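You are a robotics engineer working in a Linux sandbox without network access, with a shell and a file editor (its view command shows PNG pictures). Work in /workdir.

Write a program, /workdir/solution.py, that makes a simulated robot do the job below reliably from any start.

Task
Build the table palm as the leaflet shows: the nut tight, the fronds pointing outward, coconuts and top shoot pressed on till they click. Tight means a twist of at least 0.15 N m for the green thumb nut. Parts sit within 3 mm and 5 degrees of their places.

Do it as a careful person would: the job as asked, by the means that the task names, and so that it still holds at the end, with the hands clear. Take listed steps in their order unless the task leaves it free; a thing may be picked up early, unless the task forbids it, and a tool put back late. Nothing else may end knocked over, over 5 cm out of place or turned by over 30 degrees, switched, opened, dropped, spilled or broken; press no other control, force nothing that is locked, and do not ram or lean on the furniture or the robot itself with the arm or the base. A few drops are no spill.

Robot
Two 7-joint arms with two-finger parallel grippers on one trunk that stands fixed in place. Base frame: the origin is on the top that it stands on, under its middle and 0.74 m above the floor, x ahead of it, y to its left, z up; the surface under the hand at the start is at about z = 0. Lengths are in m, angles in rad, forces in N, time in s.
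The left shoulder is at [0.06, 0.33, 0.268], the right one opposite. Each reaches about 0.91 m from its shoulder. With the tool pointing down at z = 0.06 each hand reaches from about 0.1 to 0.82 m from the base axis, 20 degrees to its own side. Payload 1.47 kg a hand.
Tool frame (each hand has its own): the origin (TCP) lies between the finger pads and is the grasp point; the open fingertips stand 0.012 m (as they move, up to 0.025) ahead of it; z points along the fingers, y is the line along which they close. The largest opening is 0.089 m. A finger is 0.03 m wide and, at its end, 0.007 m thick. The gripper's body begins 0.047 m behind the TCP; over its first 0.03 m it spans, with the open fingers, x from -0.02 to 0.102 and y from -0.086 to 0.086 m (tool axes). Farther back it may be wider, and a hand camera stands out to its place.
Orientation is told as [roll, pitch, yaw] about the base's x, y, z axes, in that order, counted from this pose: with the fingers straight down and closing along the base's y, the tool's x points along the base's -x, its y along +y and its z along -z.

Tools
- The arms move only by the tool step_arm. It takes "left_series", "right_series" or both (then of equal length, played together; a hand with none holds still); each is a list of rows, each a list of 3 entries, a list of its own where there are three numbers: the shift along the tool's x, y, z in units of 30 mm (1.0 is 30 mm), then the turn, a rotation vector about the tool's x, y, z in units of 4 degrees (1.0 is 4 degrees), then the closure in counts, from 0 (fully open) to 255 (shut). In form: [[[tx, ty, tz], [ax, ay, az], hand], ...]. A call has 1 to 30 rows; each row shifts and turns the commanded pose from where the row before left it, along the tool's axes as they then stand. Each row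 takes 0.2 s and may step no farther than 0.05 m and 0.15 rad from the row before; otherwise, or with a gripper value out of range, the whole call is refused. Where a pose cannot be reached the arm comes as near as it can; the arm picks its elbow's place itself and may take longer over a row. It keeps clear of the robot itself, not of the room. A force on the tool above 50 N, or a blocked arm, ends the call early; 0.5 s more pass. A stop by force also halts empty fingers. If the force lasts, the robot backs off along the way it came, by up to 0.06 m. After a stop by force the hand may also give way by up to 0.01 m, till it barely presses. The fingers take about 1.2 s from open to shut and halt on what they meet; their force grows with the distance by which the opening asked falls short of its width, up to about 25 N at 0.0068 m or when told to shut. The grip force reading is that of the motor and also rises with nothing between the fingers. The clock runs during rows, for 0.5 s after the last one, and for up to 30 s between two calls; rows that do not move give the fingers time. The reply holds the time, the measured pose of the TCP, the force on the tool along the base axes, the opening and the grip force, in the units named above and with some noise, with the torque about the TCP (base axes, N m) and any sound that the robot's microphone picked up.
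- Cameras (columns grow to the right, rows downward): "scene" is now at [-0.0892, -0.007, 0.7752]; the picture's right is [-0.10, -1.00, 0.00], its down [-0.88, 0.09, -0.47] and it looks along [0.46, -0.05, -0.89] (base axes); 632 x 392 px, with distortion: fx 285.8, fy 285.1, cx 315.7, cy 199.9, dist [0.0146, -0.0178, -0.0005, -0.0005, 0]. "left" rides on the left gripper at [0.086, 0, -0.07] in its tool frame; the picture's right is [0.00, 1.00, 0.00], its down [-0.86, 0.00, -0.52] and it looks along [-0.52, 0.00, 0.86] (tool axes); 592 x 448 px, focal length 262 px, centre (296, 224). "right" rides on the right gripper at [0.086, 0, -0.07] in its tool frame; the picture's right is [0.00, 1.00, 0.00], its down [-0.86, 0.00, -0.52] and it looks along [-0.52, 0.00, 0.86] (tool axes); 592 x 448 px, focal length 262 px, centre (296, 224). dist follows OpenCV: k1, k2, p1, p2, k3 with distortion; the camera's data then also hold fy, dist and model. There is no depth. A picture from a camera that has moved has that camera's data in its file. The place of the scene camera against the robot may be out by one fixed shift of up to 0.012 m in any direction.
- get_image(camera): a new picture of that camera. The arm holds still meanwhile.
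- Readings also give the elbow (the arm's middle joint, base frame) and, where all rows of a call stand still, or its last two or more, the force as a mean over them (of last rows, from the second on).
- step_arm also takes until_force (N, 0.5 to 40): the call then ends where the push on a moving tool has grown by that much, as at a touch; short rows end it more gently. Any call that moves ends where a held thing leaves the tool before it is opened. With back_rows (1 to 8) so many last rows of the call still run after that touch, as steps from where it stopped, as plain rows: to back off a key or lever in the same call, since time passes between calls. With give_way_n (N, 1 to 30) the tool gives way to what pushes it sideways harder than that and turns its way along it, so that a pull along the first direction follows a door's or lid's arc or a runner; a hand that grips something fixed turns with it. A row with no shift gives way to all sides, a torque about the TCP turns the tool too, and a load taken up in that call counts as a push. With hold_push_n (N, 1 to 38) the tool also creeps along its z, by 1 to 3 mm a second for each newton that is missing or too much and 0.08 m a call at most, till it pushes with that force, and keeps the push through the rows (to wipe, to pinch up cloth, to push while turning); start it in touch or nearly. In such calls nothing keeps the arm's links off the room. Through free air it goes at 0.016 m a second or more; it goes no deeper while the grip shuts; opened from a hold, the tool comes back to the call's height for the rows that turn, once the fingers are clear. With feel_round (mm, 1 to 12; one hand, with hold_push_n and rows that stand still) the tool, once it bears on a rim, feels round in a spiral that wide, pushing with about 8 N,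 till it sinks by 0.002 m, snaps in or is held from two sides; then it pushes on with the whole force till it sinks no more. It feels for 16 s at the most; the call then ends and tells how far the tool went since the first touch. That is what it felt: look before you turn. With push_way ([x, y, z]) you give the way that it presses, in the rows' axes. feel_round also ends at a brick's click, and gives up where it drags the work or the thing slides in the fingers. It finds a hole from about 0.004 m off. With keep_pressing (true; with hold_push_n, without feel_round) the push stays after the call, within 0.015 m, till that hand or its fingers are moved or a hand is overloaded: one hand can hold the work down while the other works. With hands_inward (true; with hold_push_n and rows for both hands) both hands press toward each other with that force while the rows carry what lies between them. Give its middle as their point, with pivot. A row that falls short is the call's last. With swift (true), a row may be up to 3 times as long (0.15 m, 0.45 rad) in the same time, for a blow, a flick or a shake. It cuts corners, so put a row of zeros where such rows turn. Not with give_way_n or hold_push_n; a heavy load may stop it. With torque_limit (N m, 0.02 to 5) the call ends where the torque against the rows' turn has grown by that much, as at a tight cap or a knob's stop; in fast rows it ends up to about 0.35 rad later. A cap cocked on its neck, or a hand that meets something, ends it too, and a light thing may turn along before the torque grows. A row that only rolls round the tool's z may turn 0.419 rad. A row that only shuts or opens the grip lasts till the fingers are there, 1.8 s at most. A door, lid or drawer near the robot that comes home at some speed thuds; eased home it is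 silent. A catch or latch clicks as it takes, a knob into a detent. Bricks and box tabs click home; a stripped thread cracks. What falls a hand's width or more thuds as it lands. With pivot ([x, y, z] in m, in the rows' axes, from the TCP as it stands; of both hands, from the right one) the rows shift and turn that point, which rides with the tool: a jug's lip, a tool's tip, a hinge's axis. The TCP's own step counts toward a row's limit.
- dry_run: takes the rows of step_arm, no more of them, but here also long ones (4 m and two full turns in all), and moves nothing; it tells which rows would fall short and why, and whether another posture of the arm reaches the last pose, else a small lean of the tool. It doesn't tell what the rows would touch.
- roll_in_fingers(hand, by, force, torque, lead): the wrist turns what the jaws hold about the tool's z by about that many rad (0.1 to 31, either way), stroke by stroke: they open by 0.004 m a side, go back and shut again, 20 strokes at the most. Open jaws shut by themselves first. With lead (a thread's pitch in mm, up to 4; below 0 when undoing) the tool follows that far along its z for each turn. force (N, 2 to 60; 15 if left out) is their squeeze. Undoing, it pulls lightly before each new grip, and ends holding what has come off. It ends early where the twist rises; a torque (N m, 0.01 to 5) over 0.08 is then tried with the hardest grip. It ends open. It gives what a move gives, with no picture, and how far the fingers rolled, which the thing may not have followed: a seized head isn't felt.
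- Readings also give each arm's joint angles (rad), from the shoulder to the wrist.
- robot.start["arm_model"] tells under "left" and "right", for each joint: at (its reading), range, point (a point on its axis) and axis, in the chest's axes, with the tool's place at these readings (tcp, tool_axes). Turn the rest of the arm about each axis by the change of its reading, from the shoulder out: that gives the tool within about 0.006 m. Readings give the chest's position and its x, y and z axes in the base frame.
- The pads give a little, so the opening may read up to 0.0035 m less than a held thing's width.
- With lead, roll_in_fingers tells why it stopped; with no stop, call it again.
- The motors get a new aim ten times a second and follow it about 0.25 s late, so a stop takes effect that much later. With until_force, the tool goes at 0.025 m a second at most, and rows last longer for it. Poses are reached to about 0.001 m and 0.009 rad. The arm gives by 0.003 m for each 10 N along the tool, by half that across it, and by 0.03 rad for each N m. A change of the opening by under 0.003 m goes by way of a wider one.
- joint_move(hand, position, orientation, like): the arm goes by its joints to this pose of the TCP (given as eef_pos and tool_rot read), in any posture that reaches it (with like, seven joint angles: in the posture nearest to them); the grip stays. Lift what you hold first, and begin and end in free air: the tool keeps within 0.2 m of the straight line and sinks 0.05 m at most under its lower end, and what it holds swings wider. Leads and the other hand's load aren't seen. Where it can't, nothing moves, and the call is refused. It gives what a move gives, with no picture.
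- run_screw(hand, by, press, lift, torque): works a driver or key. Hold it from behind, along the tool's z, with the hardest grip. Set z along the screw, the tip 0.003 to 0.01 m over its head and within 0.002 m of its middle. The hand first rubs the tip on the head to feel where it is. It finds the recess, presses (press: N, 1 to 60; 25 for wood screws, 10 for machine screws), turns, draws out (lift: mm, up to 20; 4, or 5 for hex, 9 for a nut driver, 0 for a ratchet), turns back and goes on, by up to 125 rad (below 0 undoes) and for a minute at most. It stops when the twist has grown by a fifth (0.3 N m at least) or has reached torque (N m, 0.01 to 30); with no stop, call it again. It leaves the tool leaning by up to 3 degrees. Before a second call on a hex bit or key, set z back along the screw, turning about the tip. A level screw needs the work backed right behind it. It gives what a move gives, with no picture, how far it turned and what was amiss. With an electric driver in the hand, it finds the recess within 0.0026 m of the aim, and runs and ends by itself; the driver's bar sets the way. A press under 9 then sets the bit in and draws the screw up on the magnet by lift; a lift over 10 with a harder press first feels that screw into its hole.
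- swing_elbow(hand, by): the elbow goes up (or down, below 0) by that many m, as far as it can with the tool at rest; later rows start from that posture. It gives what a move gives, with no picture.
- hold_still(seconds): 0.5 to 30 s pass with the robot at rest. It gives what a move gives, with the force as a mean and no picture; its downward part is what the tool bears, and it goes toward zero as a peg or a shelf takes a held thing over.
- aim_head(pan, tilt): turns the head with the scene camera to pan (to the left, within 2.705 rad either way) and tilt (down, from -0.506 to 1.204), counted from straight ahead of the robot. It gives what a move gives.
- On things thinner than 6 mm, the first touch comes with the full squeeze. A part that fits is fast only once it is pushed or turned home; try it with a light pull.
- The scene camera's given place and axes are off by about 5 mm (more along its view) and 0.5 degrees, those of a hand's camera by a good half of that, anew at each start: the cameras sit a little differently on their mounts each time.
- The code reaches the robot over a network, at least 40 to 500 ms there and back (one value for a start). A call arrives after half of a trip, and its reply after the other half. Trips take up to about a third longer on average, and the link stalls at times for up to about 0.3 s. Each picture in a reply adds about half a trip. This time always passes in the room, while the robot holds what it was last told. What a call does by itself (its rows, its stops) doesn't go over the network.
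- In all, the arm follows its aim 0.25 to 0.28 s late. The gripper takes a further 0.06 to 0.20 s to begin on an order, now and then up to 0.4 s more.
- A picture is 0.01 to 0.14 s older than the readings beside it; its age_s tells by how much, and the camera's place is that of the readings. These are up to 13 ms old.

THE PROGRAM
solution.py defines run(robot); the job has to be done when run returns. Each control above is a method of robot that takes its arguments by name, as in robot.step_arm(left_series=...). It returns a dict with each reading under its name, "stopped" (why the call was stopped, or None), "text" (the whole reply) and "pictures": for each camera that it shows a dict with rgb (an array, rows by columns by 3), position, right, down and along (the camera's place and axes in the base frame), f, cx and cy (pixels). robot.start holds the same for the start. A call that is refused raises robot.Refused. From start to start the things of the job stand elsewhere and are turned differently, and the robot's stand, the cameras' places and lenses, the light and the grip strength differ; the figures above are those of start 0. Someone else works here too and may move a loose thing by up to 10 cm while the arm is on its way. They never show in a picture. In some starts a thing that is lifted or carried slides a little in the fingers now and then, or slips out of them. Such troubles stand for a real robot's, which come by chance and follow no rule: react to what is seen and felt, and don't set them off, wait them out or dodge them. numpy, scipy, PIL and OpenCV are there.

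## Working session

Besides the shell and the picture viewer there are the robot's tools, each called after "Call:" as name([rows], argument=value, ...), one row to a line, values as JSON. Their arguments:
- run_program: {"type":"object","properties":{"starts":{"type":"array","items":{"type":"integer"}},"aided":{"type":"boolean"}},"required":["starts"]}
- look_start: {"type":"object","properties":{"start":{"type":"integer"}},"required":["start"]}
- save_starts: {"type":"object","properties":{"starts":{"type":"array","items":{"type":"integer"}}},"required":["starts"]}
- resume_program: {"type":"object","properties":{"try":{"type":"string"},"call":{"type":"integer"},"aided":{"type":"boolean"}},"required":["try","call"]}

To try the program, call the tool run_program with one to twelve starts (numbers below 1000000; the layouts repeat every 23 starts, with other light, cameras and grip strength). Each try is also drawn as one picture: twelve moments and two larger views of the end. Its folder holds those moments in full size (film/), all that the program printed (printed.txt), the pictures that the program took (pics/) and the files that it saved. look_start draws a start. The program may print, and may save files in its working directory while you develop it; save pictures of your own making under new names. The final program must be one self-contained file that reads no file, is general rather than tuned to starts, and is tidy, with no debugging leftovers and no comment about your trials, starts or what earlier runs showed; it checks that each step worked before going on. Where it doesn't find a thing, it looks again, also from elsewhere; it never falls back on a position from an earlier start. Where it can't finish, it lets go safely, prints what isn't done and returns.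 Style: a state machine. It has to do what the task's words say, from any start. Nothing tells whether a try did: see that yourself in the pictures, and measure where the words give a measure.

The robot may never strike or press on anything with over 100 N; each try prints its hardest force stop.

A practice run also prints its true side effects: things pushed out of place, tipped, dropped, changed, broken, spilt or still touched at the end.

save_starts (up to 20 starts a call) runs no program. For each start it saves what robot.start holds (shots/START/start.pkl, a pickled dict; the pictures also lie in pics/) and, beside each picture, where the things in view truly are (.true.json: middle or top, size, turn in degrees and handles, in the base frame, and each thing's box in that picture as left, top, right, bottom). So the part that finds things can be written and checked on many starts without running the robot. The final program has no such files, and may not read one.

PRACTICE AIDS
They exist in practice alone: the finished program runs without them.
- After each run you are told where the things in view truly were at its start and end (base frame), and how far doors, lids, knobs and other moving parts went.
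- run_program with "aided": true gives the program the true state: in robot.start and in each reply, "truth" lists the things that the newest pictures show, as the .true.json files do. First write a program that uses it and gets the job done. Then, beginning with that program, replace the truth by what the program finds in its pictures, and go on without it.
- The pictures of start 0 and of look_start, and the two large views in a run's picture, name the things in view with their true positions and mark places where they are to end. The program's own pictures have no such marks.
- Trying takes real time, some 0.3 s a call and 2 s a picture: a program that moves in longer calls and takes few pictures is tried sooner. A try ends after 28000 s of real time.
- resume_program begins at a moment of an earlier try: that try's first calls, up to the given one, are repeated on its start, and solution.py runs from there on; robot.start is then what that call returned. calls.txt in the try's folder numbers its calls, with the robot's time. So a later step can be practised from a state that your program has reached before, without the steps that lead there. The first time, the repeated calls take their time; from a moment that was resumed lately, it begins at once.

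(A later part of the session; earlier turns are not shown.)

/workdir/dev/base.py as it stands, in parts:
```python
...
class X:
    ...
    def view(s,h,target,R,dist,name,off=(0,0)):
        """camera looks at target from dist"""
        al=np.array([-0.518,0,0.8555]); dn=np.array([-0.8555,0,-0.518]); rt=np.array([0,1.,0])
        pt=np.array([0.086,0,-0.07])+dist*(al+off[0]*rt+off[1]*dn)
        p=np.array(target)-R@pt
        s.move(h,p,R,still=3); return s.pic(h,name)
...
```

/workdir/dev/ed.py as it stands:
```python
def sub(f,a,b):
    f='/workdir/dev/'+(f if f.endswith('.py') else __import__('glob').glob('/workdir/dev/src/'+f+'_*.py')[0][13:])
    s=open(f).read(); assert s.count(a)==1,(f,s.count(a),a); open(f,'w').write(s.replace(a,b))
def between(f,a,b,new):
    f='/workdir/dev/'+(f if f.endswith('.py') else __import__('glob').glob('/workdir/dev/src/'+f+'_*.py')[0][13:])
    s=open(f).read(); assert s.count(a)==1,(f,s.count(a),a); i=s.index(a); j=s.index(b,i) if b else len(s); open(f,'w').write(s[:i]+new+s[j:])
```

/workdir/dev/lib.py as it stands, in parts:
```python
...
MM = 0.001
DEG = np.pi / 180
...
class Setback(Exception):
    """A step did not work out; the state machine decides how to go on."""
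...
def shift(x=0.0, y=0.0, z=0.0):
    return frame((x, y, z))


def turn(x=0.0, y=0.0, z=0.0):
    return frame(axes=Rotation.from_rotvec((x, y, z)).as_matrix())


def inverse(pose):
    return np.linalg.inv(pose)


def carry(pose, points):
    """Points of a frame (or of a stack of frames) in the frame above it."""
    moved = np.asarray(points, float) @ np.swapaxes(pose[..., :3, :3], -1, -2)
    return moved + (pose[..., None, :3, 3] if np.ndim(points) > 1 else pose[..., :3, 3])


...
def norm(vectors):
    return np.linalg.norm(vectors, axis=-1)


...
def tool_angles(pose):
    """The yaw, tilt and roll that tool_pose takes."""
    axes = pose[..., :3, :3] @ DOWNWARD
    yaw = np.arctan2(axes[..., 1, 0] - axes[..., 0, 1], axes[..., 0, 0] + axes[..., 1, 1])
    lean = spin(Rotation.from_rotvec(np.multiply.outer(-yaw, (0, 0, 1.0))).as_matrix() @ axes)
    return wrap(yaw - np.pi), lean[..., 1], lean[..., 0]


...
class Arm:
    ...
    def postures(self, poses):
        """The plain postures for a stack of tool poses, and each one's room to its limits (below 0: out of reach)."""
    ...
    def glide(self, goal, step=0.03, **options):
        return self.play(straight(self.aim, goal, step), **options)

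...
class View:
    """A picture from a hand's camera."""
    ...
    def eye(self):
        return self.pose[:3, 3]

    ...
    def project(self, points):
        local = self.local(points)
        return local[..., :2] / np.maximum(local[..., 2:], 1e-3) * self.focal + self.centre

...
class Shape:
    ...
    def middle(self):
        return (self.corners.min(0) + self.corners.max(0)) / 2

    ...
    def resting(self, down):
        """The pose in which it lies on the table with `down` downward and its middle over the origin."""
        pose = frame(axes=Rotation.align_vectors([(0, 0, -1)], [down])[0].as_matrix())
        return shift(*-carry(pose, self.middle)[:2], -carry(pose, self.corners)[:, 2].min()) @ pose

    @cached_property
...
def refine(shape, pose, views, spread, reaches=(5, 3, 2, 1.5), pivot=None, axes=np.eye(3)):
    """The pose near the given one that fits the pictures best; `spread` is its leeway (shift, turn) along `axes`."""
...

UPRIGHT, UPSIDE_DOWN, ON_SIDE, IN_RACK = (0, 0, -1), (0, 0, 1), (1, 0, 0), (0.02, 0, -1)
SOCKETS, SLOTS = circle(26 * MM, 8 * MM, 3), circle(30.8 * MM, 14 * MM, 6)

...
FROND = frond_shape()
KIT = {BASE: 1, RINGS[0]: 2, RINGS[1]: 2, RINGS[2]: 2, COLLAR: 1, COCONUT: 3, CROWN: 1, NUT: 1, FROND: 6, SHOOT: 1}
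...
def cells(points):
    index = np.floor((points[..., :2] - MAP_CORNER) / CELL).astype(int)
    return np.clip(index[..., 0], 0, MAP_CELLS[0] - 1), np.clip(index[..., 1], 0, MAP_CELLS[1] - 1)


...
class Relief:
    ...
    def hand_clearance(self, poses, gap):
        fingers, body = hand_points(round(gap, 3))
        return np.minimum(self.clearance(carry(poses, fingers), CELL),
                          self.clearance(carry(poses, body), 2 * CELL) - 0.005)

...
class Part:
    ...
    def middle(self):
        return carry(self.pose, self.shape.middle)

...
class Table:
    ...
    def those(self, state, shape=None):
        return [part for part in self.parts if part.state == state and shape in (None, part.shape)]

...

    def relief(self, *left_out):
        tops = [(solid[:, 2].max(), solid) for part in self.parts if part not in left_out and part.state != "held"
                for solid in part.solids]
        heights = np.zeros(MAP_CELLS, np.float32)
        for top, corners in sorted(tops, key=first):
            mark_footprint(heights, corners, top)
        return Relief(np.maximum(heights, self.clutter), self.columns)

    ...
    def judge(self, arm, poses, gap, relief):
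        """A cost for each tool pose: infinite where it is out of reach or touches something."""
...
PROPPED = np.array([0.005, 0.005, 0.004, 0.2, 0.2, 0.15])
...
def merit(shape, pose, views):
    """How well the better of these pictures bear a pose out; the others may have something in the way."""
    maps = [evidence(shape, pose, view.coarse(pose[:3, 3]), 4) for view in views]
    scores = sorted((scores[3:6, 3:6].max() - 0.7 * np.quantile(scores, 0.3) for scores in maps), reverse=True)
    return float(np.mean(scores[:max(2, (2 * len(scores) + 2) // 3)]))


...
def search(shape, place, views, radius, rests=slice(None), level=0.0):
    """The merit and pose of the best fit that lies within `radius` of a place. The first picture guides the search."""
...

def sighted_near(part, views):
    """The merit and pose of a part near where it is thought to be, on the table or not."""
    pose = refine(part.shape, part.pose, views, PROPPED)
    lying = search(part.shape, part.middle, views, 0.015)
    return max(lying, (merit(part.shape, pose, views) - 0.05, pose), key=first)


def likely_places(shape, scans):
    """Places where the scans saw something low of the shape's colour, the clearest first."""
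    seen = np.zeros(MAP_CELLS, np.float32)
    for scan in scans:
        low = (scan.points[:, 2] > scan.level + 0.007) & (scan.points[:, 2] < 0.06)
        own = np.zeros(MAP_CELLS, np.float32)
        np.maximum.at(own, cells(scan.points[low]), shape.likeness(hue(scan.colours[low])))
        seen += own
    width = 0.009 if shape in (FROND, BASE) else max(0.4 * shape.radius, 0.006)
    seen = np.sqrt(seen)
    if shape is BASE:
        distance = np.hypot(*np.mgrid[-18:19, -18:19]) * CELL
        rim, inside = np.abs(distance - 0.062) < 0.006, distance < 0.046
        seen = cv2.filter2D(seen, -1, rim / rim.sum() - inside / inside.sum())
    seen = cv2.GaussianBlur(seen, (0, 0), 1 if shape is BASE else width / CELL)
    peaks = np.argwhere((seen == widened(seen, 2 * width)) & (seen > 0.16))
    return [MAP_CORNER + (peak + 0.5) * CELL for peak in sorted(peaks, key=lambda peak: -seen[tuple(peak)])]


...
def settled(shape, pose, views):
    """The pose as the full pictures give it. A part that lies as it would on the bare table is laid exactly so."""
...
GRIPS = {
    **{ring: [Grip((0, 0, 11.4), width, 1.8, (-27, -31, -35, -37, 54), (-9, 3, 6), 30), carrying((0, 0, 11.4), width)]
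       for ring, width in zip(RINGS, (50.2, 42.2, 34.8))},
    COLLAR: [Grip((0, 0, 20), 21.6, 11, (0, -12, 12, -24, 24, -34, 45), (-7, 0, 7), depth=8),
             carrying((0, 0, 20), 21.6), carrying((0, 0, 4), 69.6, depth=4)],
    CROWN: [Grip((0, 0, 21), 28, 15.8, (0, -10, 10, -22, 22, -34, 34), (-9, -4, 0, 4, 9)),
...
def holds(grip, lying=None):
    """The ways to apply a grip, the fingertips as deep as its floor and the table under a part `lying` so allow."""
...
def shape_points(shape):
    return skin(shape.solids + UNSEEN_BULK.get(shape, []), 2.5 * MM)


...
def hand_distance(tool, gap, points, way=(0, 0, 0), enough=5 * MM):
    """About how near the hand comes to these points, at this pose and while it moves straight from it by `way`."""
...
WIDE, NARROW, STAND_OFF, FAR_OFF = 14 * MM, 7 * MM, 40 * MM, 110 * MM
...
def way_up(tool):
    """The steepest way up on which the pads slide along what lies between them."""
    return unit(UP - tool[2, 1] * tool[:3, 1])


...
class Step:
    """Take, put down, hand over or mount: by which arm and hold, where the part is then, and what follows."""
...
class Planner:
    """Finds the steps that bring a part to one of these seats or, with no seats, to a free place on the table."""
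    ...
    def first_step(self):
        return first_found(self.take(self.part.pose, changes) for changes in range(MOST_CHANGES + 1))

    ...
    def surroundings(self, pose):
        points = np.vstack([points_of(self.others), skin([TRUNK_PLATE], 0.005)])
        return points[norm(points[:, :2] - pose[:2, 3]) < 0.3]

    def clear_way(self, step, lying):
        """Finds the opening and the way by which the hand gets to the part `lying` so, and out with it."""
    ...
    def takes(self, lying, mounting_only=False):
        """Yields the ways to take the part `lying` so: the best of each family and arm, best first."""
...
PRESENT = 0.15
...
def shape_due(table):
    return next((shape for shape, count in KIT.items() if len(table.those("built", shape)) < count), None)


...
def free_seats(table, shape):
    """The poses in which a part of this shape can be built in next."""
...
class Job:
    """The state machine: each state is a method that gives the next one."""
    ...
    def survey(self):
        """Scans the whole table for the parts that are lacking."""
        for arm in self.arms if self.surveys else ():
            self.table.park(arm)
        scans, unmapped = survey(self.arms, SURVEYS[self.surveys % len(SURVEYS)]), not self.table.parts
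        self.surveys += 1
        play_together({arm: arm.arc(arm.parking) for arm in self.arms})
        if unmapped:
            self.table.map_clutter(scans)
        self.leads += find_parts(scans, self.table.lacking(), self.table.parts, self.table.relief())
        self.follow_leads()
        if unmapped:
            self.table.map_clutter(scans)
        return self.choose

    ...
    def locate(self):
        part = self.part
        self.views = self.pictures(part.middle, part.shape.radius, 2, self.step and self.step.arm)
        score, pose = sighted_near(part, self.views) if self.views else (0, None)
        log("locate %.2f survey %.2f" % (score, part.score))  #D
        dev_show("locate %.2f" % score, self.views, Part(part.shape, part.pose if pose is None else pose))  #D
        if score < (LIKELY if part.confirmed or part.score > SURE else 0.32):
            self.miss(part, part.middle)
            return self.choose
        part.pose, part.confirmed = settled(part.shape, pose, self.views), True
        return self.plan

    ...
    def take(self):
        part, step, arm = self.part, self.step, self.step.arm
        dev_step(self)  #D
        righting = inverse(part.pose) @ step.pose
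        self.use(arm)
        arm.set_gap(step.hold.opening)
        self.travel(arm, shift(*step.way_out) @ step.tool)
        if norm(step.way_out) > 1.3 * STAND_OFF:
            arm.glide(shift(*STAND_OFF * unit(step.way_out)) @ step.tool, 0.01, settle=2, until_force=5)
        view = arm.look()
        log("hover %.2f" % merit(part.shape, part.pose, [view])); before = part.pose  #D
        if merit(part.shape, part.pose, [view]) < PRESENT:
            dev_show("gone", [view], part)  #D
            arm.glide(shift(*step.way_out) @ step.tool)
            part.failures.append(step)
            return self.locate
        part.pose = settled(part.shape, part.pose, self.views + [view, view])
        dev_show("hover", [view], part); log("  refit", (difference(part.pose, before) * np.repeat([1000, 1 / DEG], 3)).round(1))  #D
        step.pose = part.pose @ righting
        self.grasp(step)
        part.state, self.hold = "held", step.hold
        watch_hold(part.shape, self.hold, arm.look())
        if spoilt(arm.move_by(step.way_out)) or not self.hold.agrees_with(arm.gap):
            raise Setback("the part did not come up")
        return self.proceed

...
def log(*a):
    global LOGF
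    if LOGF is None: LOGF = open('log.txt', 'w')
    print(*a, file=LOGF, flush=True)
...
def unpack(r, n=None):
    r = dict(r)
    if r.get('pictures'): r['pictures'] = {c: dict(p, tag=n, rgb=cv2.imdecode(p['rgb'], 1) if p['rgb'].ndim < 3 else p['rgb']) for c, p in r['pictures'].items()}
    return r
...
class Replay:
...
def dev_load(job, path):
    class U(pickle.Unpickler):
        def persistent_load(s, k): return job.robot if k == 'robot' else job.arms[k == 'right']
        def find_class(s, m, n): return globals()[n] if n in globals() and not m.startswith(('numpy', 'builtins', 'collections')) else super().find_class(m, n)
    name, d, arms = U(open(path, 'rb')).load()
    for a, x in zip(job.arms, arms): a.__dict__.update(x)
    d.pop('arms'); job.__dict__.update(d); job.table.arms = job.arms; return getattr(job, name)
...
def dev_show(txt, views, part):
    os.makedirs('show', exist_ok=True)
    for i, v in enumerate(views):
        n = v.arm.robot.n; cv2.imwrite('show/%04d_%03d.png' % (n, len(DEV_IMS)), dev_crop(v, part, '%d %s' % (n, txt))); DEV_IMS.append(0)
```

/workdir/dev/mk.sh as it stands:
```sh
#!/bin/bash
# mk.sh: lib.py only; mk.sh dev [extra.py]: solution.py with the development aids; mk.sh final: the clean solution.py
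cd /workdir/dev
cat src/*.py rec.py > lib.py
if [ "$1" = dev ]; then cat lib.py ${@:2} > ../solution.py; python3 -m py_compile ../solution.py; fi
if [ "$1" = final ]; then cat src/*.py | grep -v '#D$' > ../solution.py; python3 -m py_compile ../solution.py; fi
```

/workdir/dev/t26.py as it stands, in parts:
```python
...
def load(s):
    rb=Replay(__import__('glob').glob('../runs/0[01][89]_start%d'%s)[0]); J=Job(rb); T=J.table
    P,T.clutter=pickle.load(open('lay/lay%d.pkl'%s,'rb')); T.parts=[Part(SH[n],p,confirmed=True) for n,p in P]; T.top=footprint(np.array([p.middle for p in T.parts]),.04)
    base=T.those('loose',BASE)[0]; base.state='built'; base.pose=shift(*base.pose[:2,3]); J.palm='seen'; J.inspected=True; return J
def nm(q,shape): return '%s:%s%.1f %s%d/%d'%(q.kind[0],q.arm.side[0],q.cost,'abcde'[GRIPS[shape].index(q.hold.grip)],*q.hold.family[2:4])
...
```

View /workdir/v/a.png

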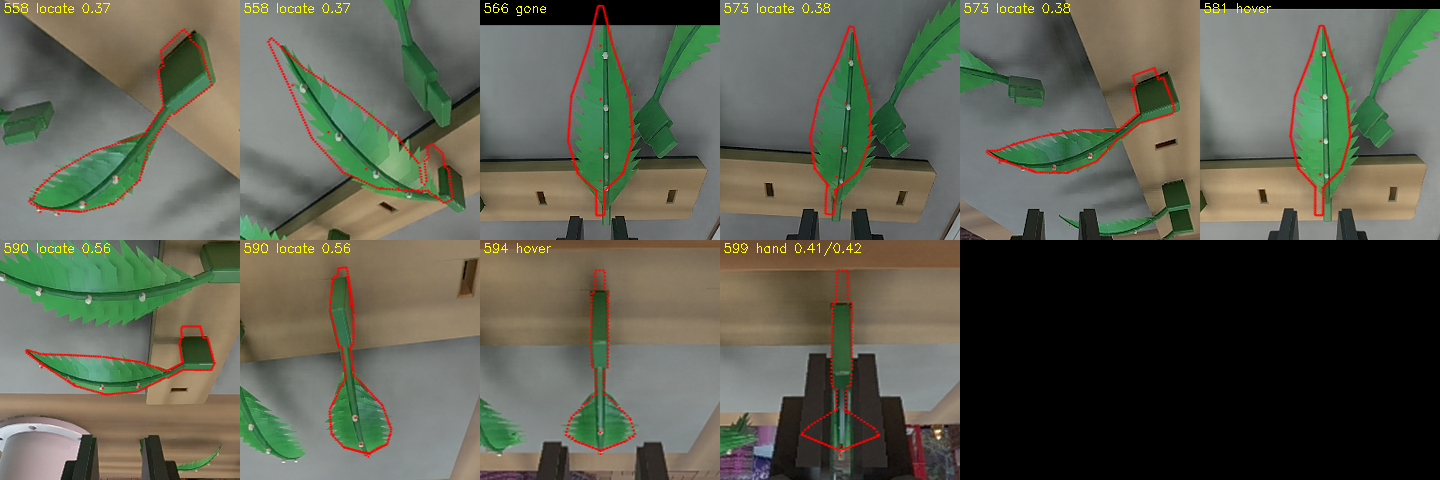

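```bash
cd /workdir/dev; cat > /tmp/e3.py <<'EOF'
from ed import *
sub('f','(1, 0, 0), (0.02, 0, -1)','(1, 0, 0), (0.03, 0, -1)')
sub('e','''        return shift(*-carry(pose, self.middle)[:2], -carry(pose, self.corners)[:, 2].min()) @ pose
''','''        level = RACK_FLOOR * (down is IN_RACK) - carry(pose, self.corners)[:, 2].min()
        return shift(*-carry(pose, self.middle)[:2], level) @ pose
''')
sub('f','''SOCKETS, SLOTS =''','''RACK_FLOOR = 5.5 * MM
SOCKETS, SLOTS =''')
EOF
cp /tmp/e3.py ./e3.py; python3 e3.py; ./mk.sh; cat > u12.py <<'EOF'
from t36 import *
import re
def locates(d,name):
    L=open(d+'/log.txt').read().split('\n'); S=[(l.split()[1],int(re.search(r'call (\d+)',l)[1]),l) for l in L if l.startswith('==')]
    rb=Replay(d)
    for (s,n,l),(s2,m,_) in zip(S,S[1:]):
        if s=='locate' and (name=='all' or ' '+name+' ' in l) and os.path.exists(d+'/ck%d.pkl'%n):
            J=Job(rb); dev_load(J,d+'/ck%d.pkl'%n); V=[]
            for i in range(n+1,m+1):
                if rb._c[i][0]=='get_image':
                    last=[c[2] for c in rb._c[:i] if 'left_eef_pos' in c[2]][-1]
                    for a in J.arms: a.readings=last
                    c=rb._c[i][1]['camera']; V.append(View(unpack(rb._c[i][2])['pictures'][c],J.arms[c=='right']))
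            sh=[k for k in KIT if ' '+k.name+' ' in l][0]
            C=[p for p in J.table.parts+J.leads if p.shape is sh and p.state=='loose']
            if V and C: yield n,J,min(C,key=lambda p:sum(norm(v.project(p.middle)-v.centre-(0,-59)) for v in V)),V
def polished(shape,score,pose,views):
    for _ in range(2):
        coarse=[view.coarse(pose[:3,3]) for view in views]
        fits=[refine(shape,shift(*way)@pose,coarse,PROPPED,(4,3,2,1.5)) for way in 5*MM*np.r_[np.eye(3),-np.eye(3)]]
        best=max(((merit(shape,fit,views),fit) for fit in fits),key=first)
        if best[0]<score+0.03: break
        score,pose=best
    return score,pose
if __name__=='__main__':
  for d in sys.argv[2:]:
    d='/workdir/runs/'+d; o=[]
    for n,J,p,V in locates(d,sys.argv[1]):
        t=time.time(); s,q=sighted_near(p,V); t1=time.time(); s2,q2=polished(p.shape,s,q,V); q3=settled(p.shape,q2,V)
        o.append('%d %.2f>%.2f>%.2f z%.0f>%.0f d%.1f %.1f+%.1fs'%(n,s,s2,merit(p.shape,q3,V),q[2,3]*1000,q3[2,3]*1000,norm(carry(q,(0,0,.02))-carry(q3,(0,0,.02)))*1000,t1-t,time.time()-t1))
    print(d[-3:],' | '.join(o),flush=True)
EOF
export OMP_NUM_THREADS=1 OPENBLAS_NUM_THREADS=1; (timeout 500 python3 u12.py frond 022_start137 022_start116 020_start46 > /tmp/a.txt & timeout 500 python3 u12.py frond  022_start123 020_start50 020_start60 > /tmp/b.txt; wait); cat /tmp/a.txt /tmp/b.txt
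```

```text
137 521 0.75>0.75>0.73 z1>1 d0.1 0.6+0.1s | 552 0.58>0.58>0.58 z7>7 d0.1 0.5+0.1s | 584 0.61>0.61>0.60 z6>7 d0.3 0.5+0.1s | 612 0.56>0.56>0.56 z40>40 d0.1 0.5+0.1s | 671 0.56>0.56>0.56 z6>6 d0.1 0.5+0.1s | 677 0.51>0.51>0.52 z2>2 d0.3 0.5+0.1s | 715 0.62>0.62>0.62 z6>6 d0.1 0.5+0.1s | 1028 0.15>0.15>0.16 z6>6 d0.3 0.5+0.1s
116 507 0.66>0.66>0.66 z1>1 d0.0 0.5+0.1s | 534 0.52>0.58>0.58 z-1>-0 d0.4 0.5+0.2s | 566 0.63>0.68>0.66 z-1>-1 d0.1 0.5+0.2s | 594 0.67>0.67>0.67 z1>1 d0.1 0.5+0.1s | 625 0.66>0.66>0.65 z0>0 d0.2 0.5+0.1s | 658 0.70>0.70>0.71 z1>1 d0.1 0.5+0.1s
t46 535 0.56>0.56>0.56 z1>1 d0.1 0.5+0.1s | 564 0.67>0.67>0.67 z0>1 d0.3 0.5+0.1s | 600 0.59>0.59>0.58 z40>40 d0.2 0.5+0.1s | 610 0.56>0.56>0.56 z40>40 d0.1 0.5+0.1s | 623 0.55>0.55>0.56 z5>5 d0.3 0.5+0.1s | 650 0.60>0.60>0.61 z5>5 d0.2 0.5+0.1s | 677 0.64>0.64>0.65 z1>1 d0.1 0.5+0.1s | 707 0.75>0.75>0.74 z1>1 d0.2 0.5+0.1s | 735 0.66>0.66>0.60 z41>41 d1.4 0.4+0.1s | 754 0.55>0.55>0.54 z40>40 d0.1 0.4+0.1s
123 549 0.69>0.69>0.70 z0>0 d0.1 0.6+0.1s | 603 0.59>0.59>0.58 z0>-0 d0.4 0.5+0.1s | 615 0.67>0.67>0.66 z-0>0 d0.2 0.5+0.1s | 651 0.67>0.67>0.67 z6>6 d0.2 0.5+0.1s | 683 0.63>0.63>0.62 z6>6 d0.1 0.5+0.1s | 718 0.61>0.69>0.67 z3>2 d1.9 0.5+0.2s | 732 0.64>0.64>0.61 z3>2 d0.5 0.5+0.1s | 784 0.70>0.75>0.75 z-1>-1 d0.0 0.5+0.2s | 814 0.56>0.56>0.54 z1>0 d0.6 0.5+0.1s | 856 0.84>0.84>0.84 z0>0 d0.2 0.5+0.1s
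t50 511 0.65>0.65>0.64 z0>0 d0.5 0.5+0.1s | 538 0.67>0.67>0.64 z-0>-0 d0.1 0.5+0.1s | 566 0.59>0.59>0.57 z1>1 d0.4 0.5+0.1s | 600 0.14>0.14>0.13 z0>0 d0.4 0.5+0.1s | 644 0.63>0.63>0.66 z39>39 d0.0 0.5+0.1s | 723 0.67>0.67>0.63 z40>40 d0.0 0.4+0.1s | 783 0.64>0.68>0.69 z-0>0 d1.8 0.5+0.2s | 811 0.69>0.69>0.69 z1>1 d0.1 0.5+0.1s | 855 0.44>0.54>0.55 z6>6 d2.2 0.5+0.2s | 886 0.68>0.68>0.67 z1>1 d0.1 0.5+0.1s | 960 0.52>0.57>0.56 z40>39 d2.0 0.5+0.2s | 1014 0.75>0.75>0.72 z-0>-1 d0.2 0.5+0.1s | 1148 0.52>0.60>0.58 z153>153 d0.2 0.5+0.2s | 1198 0.74>0.74>0.74 z2>2 d0.6 0.5+0.1s | 1245 0.10>0.10>0.11 z40>41 d1.5 0.5+0.1s | 1282 0.82>0.82>0.75 z39>39 d0.2 0.5+0.1s | 1334 0.67>0.67>0.66 z1>1 d0.3 0.5+0.1s | 1417 0.50>0.58>0.56 z154>154 d0.1 0.5+0.2s | 1445 0.47>0.53>0.54 z152>152 d0.5 0.4+0.2s
t60 831 0.66>0.66>0.67 z1>1 d0.1 0.5+0.1s | 865 0.24>0.40>0.39 z2>-1 d0.7 0.5+0.2s | 871 0.66>0.66>0.67 z1>1 d0.2 0.5+0.1s | 899 0.79>0.79>0.80 z1>1 d0.1 0.5+0.1s | 927 0.59>0.59>0.58 z7>7 d0.6 0.6+0.1s | 976 0.21>0.51>0.48 z40>50 d10.3 0.6+0.2s | 982 0.61>0.61>0.61 z-0>0 d0.1 0.5+0.1s | 998 0.61>0.69>0.68 z1>0 d0.7 0.6+0.2s | 1025 0.59>0.59>0.60 z0>0 d0.2 0.5+0.1s | 1070 0.56>0.56>0.58 z153>153 d0.4 0.5+0.1s | 1161 0.35>0.35>0.35 z41>41 d0.2 0.5+0.1s | 1174 0.26>0.63>0.61 z42>50 d14.4 0.5+0.2s | 1244 0.63>0.63>0.63 z41>41 d0.1 0.5+0.1s | 1336 0.11>0.11>0.11 z39>39 d0.7 0.5+0.1s | 1439 0.45>0.68>0.65 z41>41 d2.5 0.5+0.2s | 1519 0.68>0.73>0.72 z1>1 d0.0 0.6+0.2s | 1531 0.71>0.74>0.73 z1>1 d0.2 0.5+0.2s
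```

```bash
cd /workdir/dev; python3 - <<'EOF'
import glob,re
R=[]
for f in sorted(glob.glob('/workdir/runs/02[0-2]*/log.txt')):
    loc=None;name=None
    L=open(f).read().split('\n')
    for i,l in enumerate(L):
        if l.startswith('== locate '): name=l.split('  ')[0][10:]
        if l.startswith('locate '): loc=float(l.split()[1])
        if l.startswith('hover '): 
            nxt=[x for x in L[i+1:i+14] if x.startswith(('!!','== '))][:1]
            R.append((round(float(l.split()[1])/loc,2),loc,name,f.split('/')[-2],nxt[0][:30] if nxt else ''))
R.sort(); print(len(R))
for r in R[:22]: print(r)
EOF
```

```text
184
(0.0, 1.1, 'medium ring', '020_start60', '== locate medium ring  call 20')
(0.21, 0.53, 'large ring', '022_start136', '== locate large ring  call 123')
(0.35, 0.37, 'frond', '022_start137', '== locate frond  call 567 cpu ')
(0.46, 0.35, 'frond', '020_start60', "!! TROUBLE Setback('the grip f")
(0.5, 1.04, 'small ring', '020_start46', '== proceed small ring  call 24')
(0.61, 0.82, 'frond', '020_start50', '== proceed frond  call 1302 cp')
(0.62, 0.86, 'medium ring', '022_start137', '== proceed medium ring  call 1')
(0.63, 1.03, 'small ring', '020_start50', '== proceed small ring  call 23')
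(0.64, 0.39, 'coconut', '022_start116', '== proceed coconut  call 377 c')
(0.64, 0.75, 'frond', '020_start46', '== proceed frond  call 724 cpu')
(0.65, 1.05, 'medium ring', '022_start136', '== proceed medium ring  call 2')
(0.66, 0.65, 'frond', '020_start50', '== proceed frond  call 527 cpu')
(0.68, 0.66, 'frond', '022_start116', '== proceed frond  call 582 cpu')
(0.68, 0.84, 'medium ring', '020_start50', '== proceed medium ring  call 1')
(0.7, 1.04, 'medium ring', '022_start123', '== proceed medium ring  call 1')
(0.7, 1.05, 'small ring', '022_start116', '== proceed small ring  call 24')
(0.71, 1.03, 'large ring', '022_start134', '== proceed large ring  call 11')
(0.72, 0.89, 'large ring', '022_start123', '== proceed large ring  call 92')
(0.72, 0.99, 'small ring', '022_start137', '== proceed small ring  call 23')
(0.72, 1.01, 'medium ring', '020_start46', '== proceed medium ring  call 1')
(0.72, 1.03, 'small ring', '022_start137', '== proceed small ring  call 26')
(0.73, 0.26, 'frond', '020_start60', '== proceed frond  call 1190 cp')
```

```bash
cd /workdir/dev; cat > e4.py <<'EOF'
from ed import *
between('i','''def sighted_near(part, views):''','''def likely_places(''','''def sighted_near(part, views):
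    """The merit and pose of a part near where it is thought to be, on the table or not.

    Jagged edges can hold a fit fast in the wrong place, so it is also tried from a little aside."""
    shape, coarse = part.shape, [view.coarse(part.middle) for view in views]
    pose = refine(shape, part.pose, views, PROPPED)
    score, pose = max(search(shape, part.middle, views, 0.015), (merit(shape, pose, views) - 0.05, pose), key=first)
    for _ in range(3):
        fits = [refine(shape, shift(*way) @ pose, coarse, PROPPED, (4, 3, 2, 1.5))
                for way in 5 * MM * np.r_[np.eye(3), -np.eye(3)]]
        best = max(((merit(shape, fit, views), fit) for fit in fits), key=first)
        if best[0] < score + 0.04:
            break
        score, pose = best
    return score, pose


''')
sub('m','''        part.pose, part.confirmed = settled(part.shape, pose, self.views), True
''','''        part.pose, part.score, part.confirmed = settled(part.shape, pose, self.views), score, True
''')
sub('m','''        if merit(part.shape, part.pose, [view]) < PRESENT:
            dev_show("gone", [view], part)  #D
            arm.glide(shift(*step.way_out) @ step.tool)
            part.failures.append(step)
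            return self.locate
''','''        if merit(part.shape, part.pose, [view]) < max(PRESENT, 0 if part.failures else 0.48 * part.score):
            dev_show("gone", [view], part)  #D
            arm.glide(shift(*step.way_out) @ step.tool)
            raise Setback(f"the {part.shape.name} is not as it was seen")
''')
sub('h','''    def relief(self, *left_out):''','''    def forget_strangers(self):
        """Turns them into clutter, among which a part may yet be found."""
        for part in self.those("stranger"):
            self.clutter = np.maximum(self.clutter, part.footprint * np.float32(np.vstack(part.solids)[:, 2].max()))
            self.parts.remove(part)

    def relief(self, *left_out):''')
sub('m','''        self.surveys += 1
''','''        self.surveys, self.fruitless = self.surveys + 1, self.fruitless + 2 * (not unmapped)
        self.table.forget_strangers()
''')
EOF
python3 e4.py; ./mk.sh; export OMP_NUM_THREADS=1 OPENBLAS_NUM_THREADS=1; (timeout 300 python3 t26.py 49 > /tmp/a.txt & timeout 300 python3 t26.py 56 > /tmp/b.txt; wait); cat /tmp/a.txt /tmp/b.txt; ls ../runs | grep -E "start(49|56|26|25|48)$"
```

```text
49 26s finish fr t:l3.5 a32/-10 m:l1.8 a32/-10 t11 3s | fr t:l3.6 a-32/10 m:l1.6 a-32/10 t11 1s | fr t:l4.0 b0/0 m:l1.9 b0/0 t11 1s | fr t:l5.1 a32/-10 m:l3.0 a32/-10 t11 0s | FROND NONE [357. 617.] t67 0s
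56 39s finish fr t:l5.5 b0/0 m:l1.7 b0/0 t11 3s | fr t:l4.0 b0/0 m:l1.9 b0/0 t11 1s | FROND NONE [838. 387.] t12 1s | to t:r3.3 b-90/-9 h:l2.3 a0/0 m:l0.0 a0/0 t85 4s
008_start25
008_start26
009_start48
009_start49
009_start56
```

```bash
cd /workdir/dev; cat > u13.py <<'EOF'
from t26 import *
s=int(sys.argv[1]); xy=np.array([float(x) for x in sys.argv[2:4]])/1000
J=load(s); T=J.table
print('base',T.those('built')[0].pose[:3,3].round(3), [a.shoulder.round(3) for a in J.arms])
p=min(T.parts,key=lambda p:norm(p.middle[:2]-xy)); print(p.shape.name,p.pose.round(3))
for q in T.parts:
    if q is not p and norm(q.middle[:2]-xy)<.25: print('near',q.shape.name,(q.middle*1000).round())
pl=Planner(T,p)
for grip in GRIPS[p.shape]:
  for roll in grip.rolls:
    centre = shift(*np.multiply(grip.centre, MM)); pose = p.pose @ centre @ turn(x=roll * DEG) @ inverse(centre)
    H=holds(grip,pose); A=[h for h in H if fits(p.shape,h)]
    for arm in T.arms if A else ():
        tools=pose@np.array([h.pose for h in A]); c=T.judge(arm,tools,A[0].width+NARROW,pl.ground)
        hc=pl.ground.hand_clearance(tools,A[0].width+NARROW); room=arm.postures(tools)[1]
        print('abcde'[GRIPS[p.shape].index(grip)],roll,arm.side,len(H),len(A),'clear',(hc>.0005).sum(),'reach',(room>.03).sum(),'ok',np.isfinite(c).sum(), 'way',sum(pl.clear_way(Step('take',0,arm,copy.copy(h),pose),p.pose) for h,x in zip(A,c) if np.isfinite(x)))
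    if not A: print('abcde'[GRIPS[p.shape].index(grip)],roll,len(H),0)
i,j=cells(p.middle); r=45
h=np.maximum(T.relief().heights,T.columns); im=cv2.applyColorMap(np.uint8(np.clip(h/.1,0,1)**.6*255),cv2.COLORMAP_JET); im[p.footprint]=255
cv2.imwrite('/workdir/v/a.png',cv2.resize(im[i-r:i+r,j-r:j+r][::-1,::-1],None,fx=6,fy=6,interpolation=0))
EOF
export OMP_NUM_THREADS=1; python3 u13.py 49 357 617; cp ../v/a.png ../v/b.png;  python3 u13.py 56 838 387; python3 - <<'EOF'
import cv2,numpy as np,glob
a=cv2.imread('/workdir/v/b.png');b=cv2.imread('/workdir/v/a.png')
S=[cv2.resize(cv2.imread(glob.glob('/workdir/shots/%d/**/*scene*.png'%s,recursive=True)[0]),(870,540)) for s in (3,10)]
cv2.imwrite('/workdir/v/a.png',np.vstack([np.hstack([a,S[0]]),np.hstack([b,S[1]])]))
EOF
```

```text
base [0.319 0.469 0.   ] [array([0.06 , 0.33 , 0.268]), array([ 0.06 , -0.33 ,  0.268])]
frond [[-0.984  0.03  -0.178  0.407]
 [-0.176 -0.38   0.908  0.603]
 [-0.041  0.925  0.379  0.002]
 [ 0.     0.     0.     1.   ]]
near medium ring [426. 478.   7.]
near medium ring [428. 404.   7.]
near frond [415. 579.  15.]
near frond [366. 835.  15.]
near nut [228. 596.  10.]
near frond [510. 765.  15.]
near coconut [202. 538.  14.]
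near coconut [457. 529.  14.]
near base [319. 469.  94.]
a 0 0 0
b 0 0 0
c 0 0 0
c -22 0 0
c 22 0 0
d 0 left 12 4 clear 4 reach 1 ok 1 way 1
d 0 right 12 4 clear 4 reach 0 ok 0 way 0
e 0 0 0
base [0.488 0.246 0.   ] [array([0.06 , 0.33 , 0.268]), array([ 0.06 , -0.33 ,  0.268])]
frond [[ 0.345  0.935  0.083  0.82 ]
 [-0.914  0.354 -0.196  0.434]
 [-0.212 -0.008  0.977  0.001]
 [ 0.     0.     0.     1.   ]]
near frond [736. 524.  15.]
a 0 left 8 6 clear 6 reach 0 ok 0 way 0
a 0 right 8 6 clear 6 reach 0 ok 0 way 0
b 0 left 6 6 clear 6 reach 0 ok 0 way 0
b 0 right 6 6 clear 6 reach 0 ok 0 way 0
c 0 left 44 20 clear 17 reach 0 ok 0 way 0
c 0 right 44 20 clear 17 reach 0 ok 0 way 0
c -22 left 36 16 clear 15 reach 0 ok 0 way 0
c -22 right 36 16 clear 15 reach 0 ok 0 way 0
c 22 left 38 18 clear 16 reach 16 ok 15 way 0
c 22 right 38 18 clear 16 reach 0 ok 0 way 0
d 0 0 0
e 0 left 18 18 clear 13 reach 0 ok 0 way 0
e 0 right 18 18 clear 13 reach 0 ok 0 way 0
```

View /workdir/v/a.png

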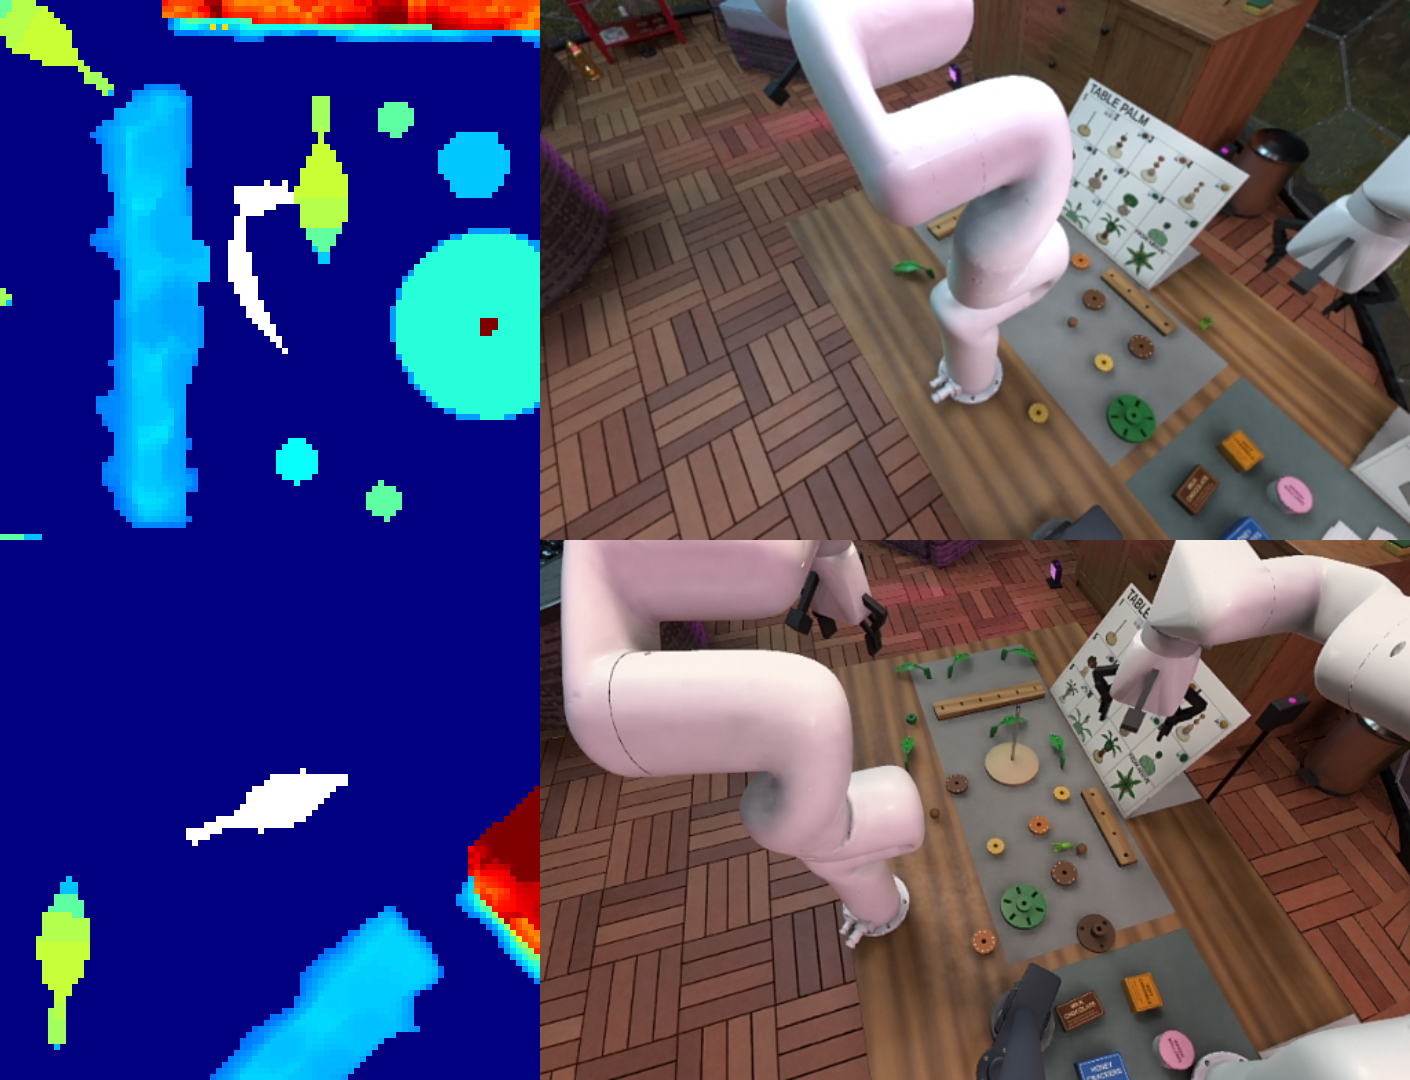

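```bash
cd /workdir/dev; cat > u14.py <<'EOF'
from t26 import *
J=load(56); T=J.table; p=min(T.parts,key=lambda p:norm(p.middle[:2]-(.838,.387))); pl=Planner(T,p); arm=T.arms[0]
for gi,roll in ((2,22),(0,15),(0,22),(1,15),(1,22),(4,22)):
  grip=GRIPS[FROND][gi]
  centre = shift(*np.multiply(grip.centre, MM)); pose = p.pose @ centre @ turn(x=roll * DEG) @ inverse(centre)
  own=carry(p.pose,shape_points(FROND)); print('abcde'[gi],roll)
  for h in holds(grip,pose):
    tool=pose@h.pose
    if not fits(FROND,h) or not np.isfinite(T.judge(arm,tool[None],h.width+NARROW,pl.ground)[0]): continue
    o=[]
    for gap in (h.width+.024,h.width+WIDE,):
      for way in (STAND_OFF * way_up(tool), -0.05 * tool[:3, 2]):
        passed = np.array([shift(*share * way) @ tool for share in np.linspace(0, 1, 5)])
        o.append('%.1f %.1f %.1f'%(pl.ground.hand_clearance(passed,gap).min()*1000,hand_distance(tool,gap,own,way)*1000,T.judge(arm,passed[-1:],gap,pl.all)[0]))
    print('  ',h.family[2:],(np.array(tool_angles(tool))/DEG).round(),' | '.join(o))
J=load(49); T=J.table; p=min(T.parts,key=lambda p:norm(p.middle[:2]-(.357,.617)))
while shape_due(T) is not FROND:
    q=T.those('loose',shape_due(T))[0]; q.pose=free_seats(T,q.shape)[0]; q.state='built'
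pl=Planner(T,p,free_seats(T,FROND)); print([nm(q,FROND) for q in pl.takes(p.pose)], pl.first_step())
arm=T.arms[0]; grip=GRIPS[FROND][3]; own=carry(p.pose,shape_points(FROND)); near=pl.surroundings(p.pose)
for h in holds(grip,p.pose):
    tool=p.pose@h.pose; gap=h.width+NARROW; way=STAND_OFF*way_up(tool)
    print(h.family[2:],(np.array(tool_angles(tool))/DEG).round(),fits(FROND,h),'%.1f'%(1000*hand_distance(h.pose, h.width + 1.2 * MM, shape_points(FROND))),arm.postures(tool[None])[1].round(2),arm.postures(tool[None])[0].round(2),T.judge(arm,tool[None],gap,pl.ground).round(1),'%.1f %.1f'%(hand_distance(tool,gap,own,way)*1000,hand_distance(tool,gap,near,way)*1000))
EOF
export OMP_NUM_THREADS=1; python3 u14.py
```

```text
c 22
   (-15, 9, np.int64(0)) [-69. -27. -22.] 3.1 4.6 0.1 | 3.1 4.6 0.3 | 4.5 0.7 0.1 | 4.5 0.7 0.3
   (0, 9, np.int64(0)) [-72. -13. -21.] 4.4 5.0 0.1 | 4.4 5.0 0.1 | 5.7 0.9 0.1 | 5.7 0.9 0.1
   (15, 0, np.int64(0)) [-74.   2. -21.] 5.3 4.1 0.1 | 5.3 4.5 0.1 | 6.7 0.7 0.1 | 6.7 0.7 0.1
   (15, 9, np.int64(0)) [-74.   2. -21.] 5.0 5.0 0.1 | 5.0 5.0 0.1 | 6.4 0.9 0.1 | 6.4 0.9 0.1
   (30, 0, np.int64(0)) [-77.  16. -21.] 1.6 3.7 0.2 | 1.6 5.0 0.2 | 3.0 0.5 0.2 | 3.0 0.9 0.2
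   (30, 9, np.int64(0)) [-77.  16. -21.] 1.6 5.0 0.2 | 1.6 5.0 0.2 | 3.0 0.9 0.2 | 3.0 0.9 0.2
   (45, 0, np.int64(0)) [-80.  30. -22.] -1.3 3.7 0.2 | -1.3 5.0 0.2 | 0.1 0.7 0.2 | 0.1 0.9 0.2
   (60, 0, np.int64(0)) [-83.  45. -23.] -1.9 5.0 0.3 | -1.9 5.0 0.3 | -0.4 0.9 0.3 | -0.4 0.9 0.3
   (-45, 0, np.int64(180)) [100. -30.  22.] -1.3 3.7 0.1 | -1.3 5.0 0.1 | 0.1 0.7 0.1 | 0.1 0.9 0.1
   (-30, -9, np.int64(180)) [103. -16.  21.] 1.6 5.0 0.1 | 1.6 5.0 0.1 | 3.0 0.9 0.1 | 3.0 0.9 0.1
   (-30, 0, np.int64(180)) [103. -16.  21.] 1.6 3.7 0.1 | 1.6 5.0 0.1 | 3.0 0.5 0.1 | 3.0 0.9 0.1
   (-15, -9, np.int64(180)) [106.  -2.  21.] 5.0 5.0 0.2 | 5.0 5.0 0.2 | 6.4 0.9 0.2 | 6.4 0.9 0.2
   (-15, 0, np.int64(180)) [106.  -2.  21.] 5.3 4.1 0.2 | 5.3 4.5 0.2 | 6.7 0.7 0.2 | 6.7 0.7 0.2
   (0, -9, np.int64(180)) [108.  13.  21.] 4.4 5.0 0.2 | 4.4 5.0 0.2 | 5.7 0.9 0.2 | 5.7 0.9 0.2
   (15, -9, np.int64(180)) [111.  27.  22.] 3.1 4.6 0.2 | 3.1 4.6 0.4 | 4.5 0.7 0.2 | 4.5 0.7 0.4
a 15
   (32, -10, np.int64(0)) [-75.  19. -14.] 23.1 5.0 0.2 | 23.1 5.0 0.2 | 23.9 2.6 0.2 | 23.9 2.6 0.2
   (32, 10, np.int64(0)) [-75.  19. -14.] 16.7 5.0 0.2 | 16.7 5.0 0.2 | 17.5 3.8 0.2 | 17.5 3.8 0.2
   (-32, -10, np.int64(180)) [105. -19.  14.] 16.7 5.0 0.1 | 16.7 5.0 0.1 | 17.5 3.8 0.1 | 17.5 3.8 0.1
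   (-32, 10, np.int64(180)) [105. -19.  14.] 23.1 5.0 0.1 | 23.1 5.0 0.1 | 23.9 2.6 0.1 | 23.9 2.6 0.1
a 22
   (32, -10, np.int64(0)) [-78.  18. -21.] 20.8 5.0 0.2 | 20.8 5.0 0.2 | 22.2 2.6 0.2 | 22.2 2.6 0.2
   (32, 10, np.int64(0)) [-78.  18. -21.] 14.7 5.0 0.2 | 14.7 5.0 0.2 | 16.1 2.4 0.2 | 16.1 2.4 0.2
   (-32, -10, np.int64(180)) [102. -18.  21.] 14.7 5.0 0.1 | 14.7 5.0 0.1 | 16.1 2.4 0.1 | 16.1 2.4 0.1
   (-32, 10, np.int64(180)) [102. -18.  21.] 20.8 5.0 0.1 | 20.8 5.0 0.1 | 22.2 2.6 0.1 | 22.2 2.6 0.1
b 15
   (0, 0, np.int64(0)) [-71. -12. -14.] 9.7 5.0 0.6 | 9.7 5.0 0.7 | 10.5 3.5 0.6 | 10.5 3.5 0.7
   (10, 0, np.int64(0)) [-72.  -3. -14.] 13.3 5.0 0.1 | 13.3 5.0 0.1 | 14.1 4.1 0.1 | 14.1 4.1 0.1
   (-10, 0, np.int64(180)) [108.   3.  14.] 13.3 5.0 0.2 | 13.3 5.0 0.2 | 14.1 4.1 0.2 | 14.1 4.1 0.2
   (0, 0, np.int64(180)) [109.  12.  14.] 9.7 5.0 0.7 | 9.7 5.0 0.8 | 10.5 3.5 0.7 | 10.5 3.5 0.8
b 22
   (-10, 0, np.int64(0)) [-70. -22. -22.] 5.9 5.0 0.1 | 5.6 5.0 0.1 | 7.3 1.6 0.1 | 5.6 1.6 0.1
   (0, 0, np.int64(0)) [-72. -13. -21.] 7.2 5.0 0.1 | 7.2 5.0 0.1 | 8.6 2.2 0.1 | 8.6 2.2 0.1
   (10, 0, np.int64(0)) [-74.  -3. -21.] 10.7 5.0 0.1 | 10.7 5.0 0.1 | 12.0 2.8 0.1 | 12.0 2.8 0.1
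   (-10, 0, np.int64(180)) [106.   3.  21.] 10.7 5.0 0.2 | 10.7 5.0 0.2 | 12.0 2.8 0.2 | 12.0 2.8 0.2
   (0, 0, np.int64(180)) [108.  13.  21.] 7.2 5.0 0.2 | 7.2 5.0 0.2 | 8.6 2.2 0.2 | 8.6 2.2 0.2
   (10, 0, np.int64(180)) [110.  22.  22.] 5.9 5.0 0.2 | 5.9 5.0 0.2 | 7.3 1.6 0.2 | 7.3 1.6 0.2
e 22
   (15, 0, np.int64(0)) [-74.   2. -21.] 16.3 5.0 0.1 | 16.3 5.0 0.1 | 16.8 5.0 0.1 | 16.8 5.0 0.1
   (30, 0, np.int64(0)) [-77.  16. -21.] 12.5 5.0 0.2 | 12.5 5.0 0.2 | 13.1 5.0 0.2 | 13.1 5.0 0.2
   (45, 0, np.int64(0)) [-80.  30. -22.] 9.1 5.0 0.2 | 9.1 5.0 0.2 | 9.8 5.0 0.2 | 9.8 5.0 0.2
   (60, 0, np.int64(0)) [-83.  45. -23.] 6.4 5.0 0.3 | 6.4 5.0 0.3 | 7.4 5.0 0.3 | 7.4 5.0 0.3
   (-60, 0, np.int64(180)) [ 97. -45.  23.] 3.0 5.0 0.2 | 3.0 5.0 inf | 3.0 5.0 0.2 | 3.0 5.0 inf
   (-45, 0, np.int64(180)) [100. -30.  22.] 9.1 5.0 0.1 | 9.1 5.0 0.1 | 9.8 5.0 0.1 | 9.8 5.0 0.1
   (-30, 0, np.int64(180)) [103. -16.  21.] 12.5 5.0 0.1 | 12.5 5.0 0.1 | 13.1 5.0 0.1 | 13.1 5.0 0.1
   (-15, 0, np.int64(180)) [106.  -2.  21.] 16.3 5.0 0.2 | 16.3 5.0 0.2 | 16.8 5.0 0.2 | 16.8 5.0 0.2
   (0, 0, np.int64(180)) [108.  13.  21.] 13.4 5.0 0.2 | 13.4 5.0 0.2 | 13.9 5.0 0.2 | 13.9 5.0 0.2
[] None
(-30, 0, np.int64(0)) [-170.  -33.   23.] False -1.0 [-0.93] [[-0.84  0.37  0.    2.9  -0.05 -0.83  2.51]] [inf] 1.3 -7.6
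(-15, 0, np.int64(0)) [-167.  -19.   22.] True 0.1 [-0.49] [[-0.53  0.24  0.    2.76  0.75 -0.39  2.06]] [inf] 2.6 -7.7
(0, 0, np.int64(0)) [-164.   -4.   22.] True 0.6 [-0.68] [[-0.78  0.16  0.    2.56 -1.06  0.34  3.63]] [inf] 3.2 -0.5
(15, 0, np.int64(0)) [-161.   10.   22.] False -0.3 [-0.46] [[-0.64  0.25  0.    2.37 -0.7   0.69  3.41]] [inf] 1.7 5.0
(30, 0, np.int64(0)) [-159.   24.   23.] False -2.0 [-0.38] [[-0.58  0.43  0.    2.12 -0.55  1.03  3.33]] [inf] 0.2 5.0
(45, 0, np.int64(0)) [-155.   38.   24.] False -4.2 [-0.33] [[-0.54  0.64  0.    1.81 -0.46  1.38  3.28]] [inf] -2.0 1.1
(-45, 0, np.int64(180)) [ 25. -38. -24.] False -4.2 [1.28] [[-0.54  0.64  0.    1.81 -0.46  1.38  0.14]] [inf] -2.0 1.1
(-30, 0, np.int64(180)) [ 21. -24. -23.] False -2.0 [0.93] [[-0.58  0.43  0.    2.12 -0.55  1.03  0.19]] [inf] 0.2 3.4
(-15, 0, np.int64(180)) [ 19. -10. -22.] False -0.3 [0.59] [[-0.64  0.26  0.    2.37 -0.7   0.69  0.27]] [inf] 1.7 5.0
(0, 0, np.int64(180)) [ 16.   4. -22.] True 0.6 [0.24] [[-0.78  0.16  0.    2.56 -1.06  0.34  0.49]] [1.] 3.2 -0.4
(15, 0, np.int64(180)) [ 13.  19. -22.] True 0.1 [-0.49] [[-0.53  0.24  0.    2.76  0.75 -0.39 -1.08]] [inf] 2.6 -7.7
(30, 0, np.int64(180)) [ 10.  33. -23.] False -1.0 [-0.93] [[-0.84  0.37  0.    2.9  -0.05 -0.83 -0.63]] [inf] 1.3 -7.6
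```

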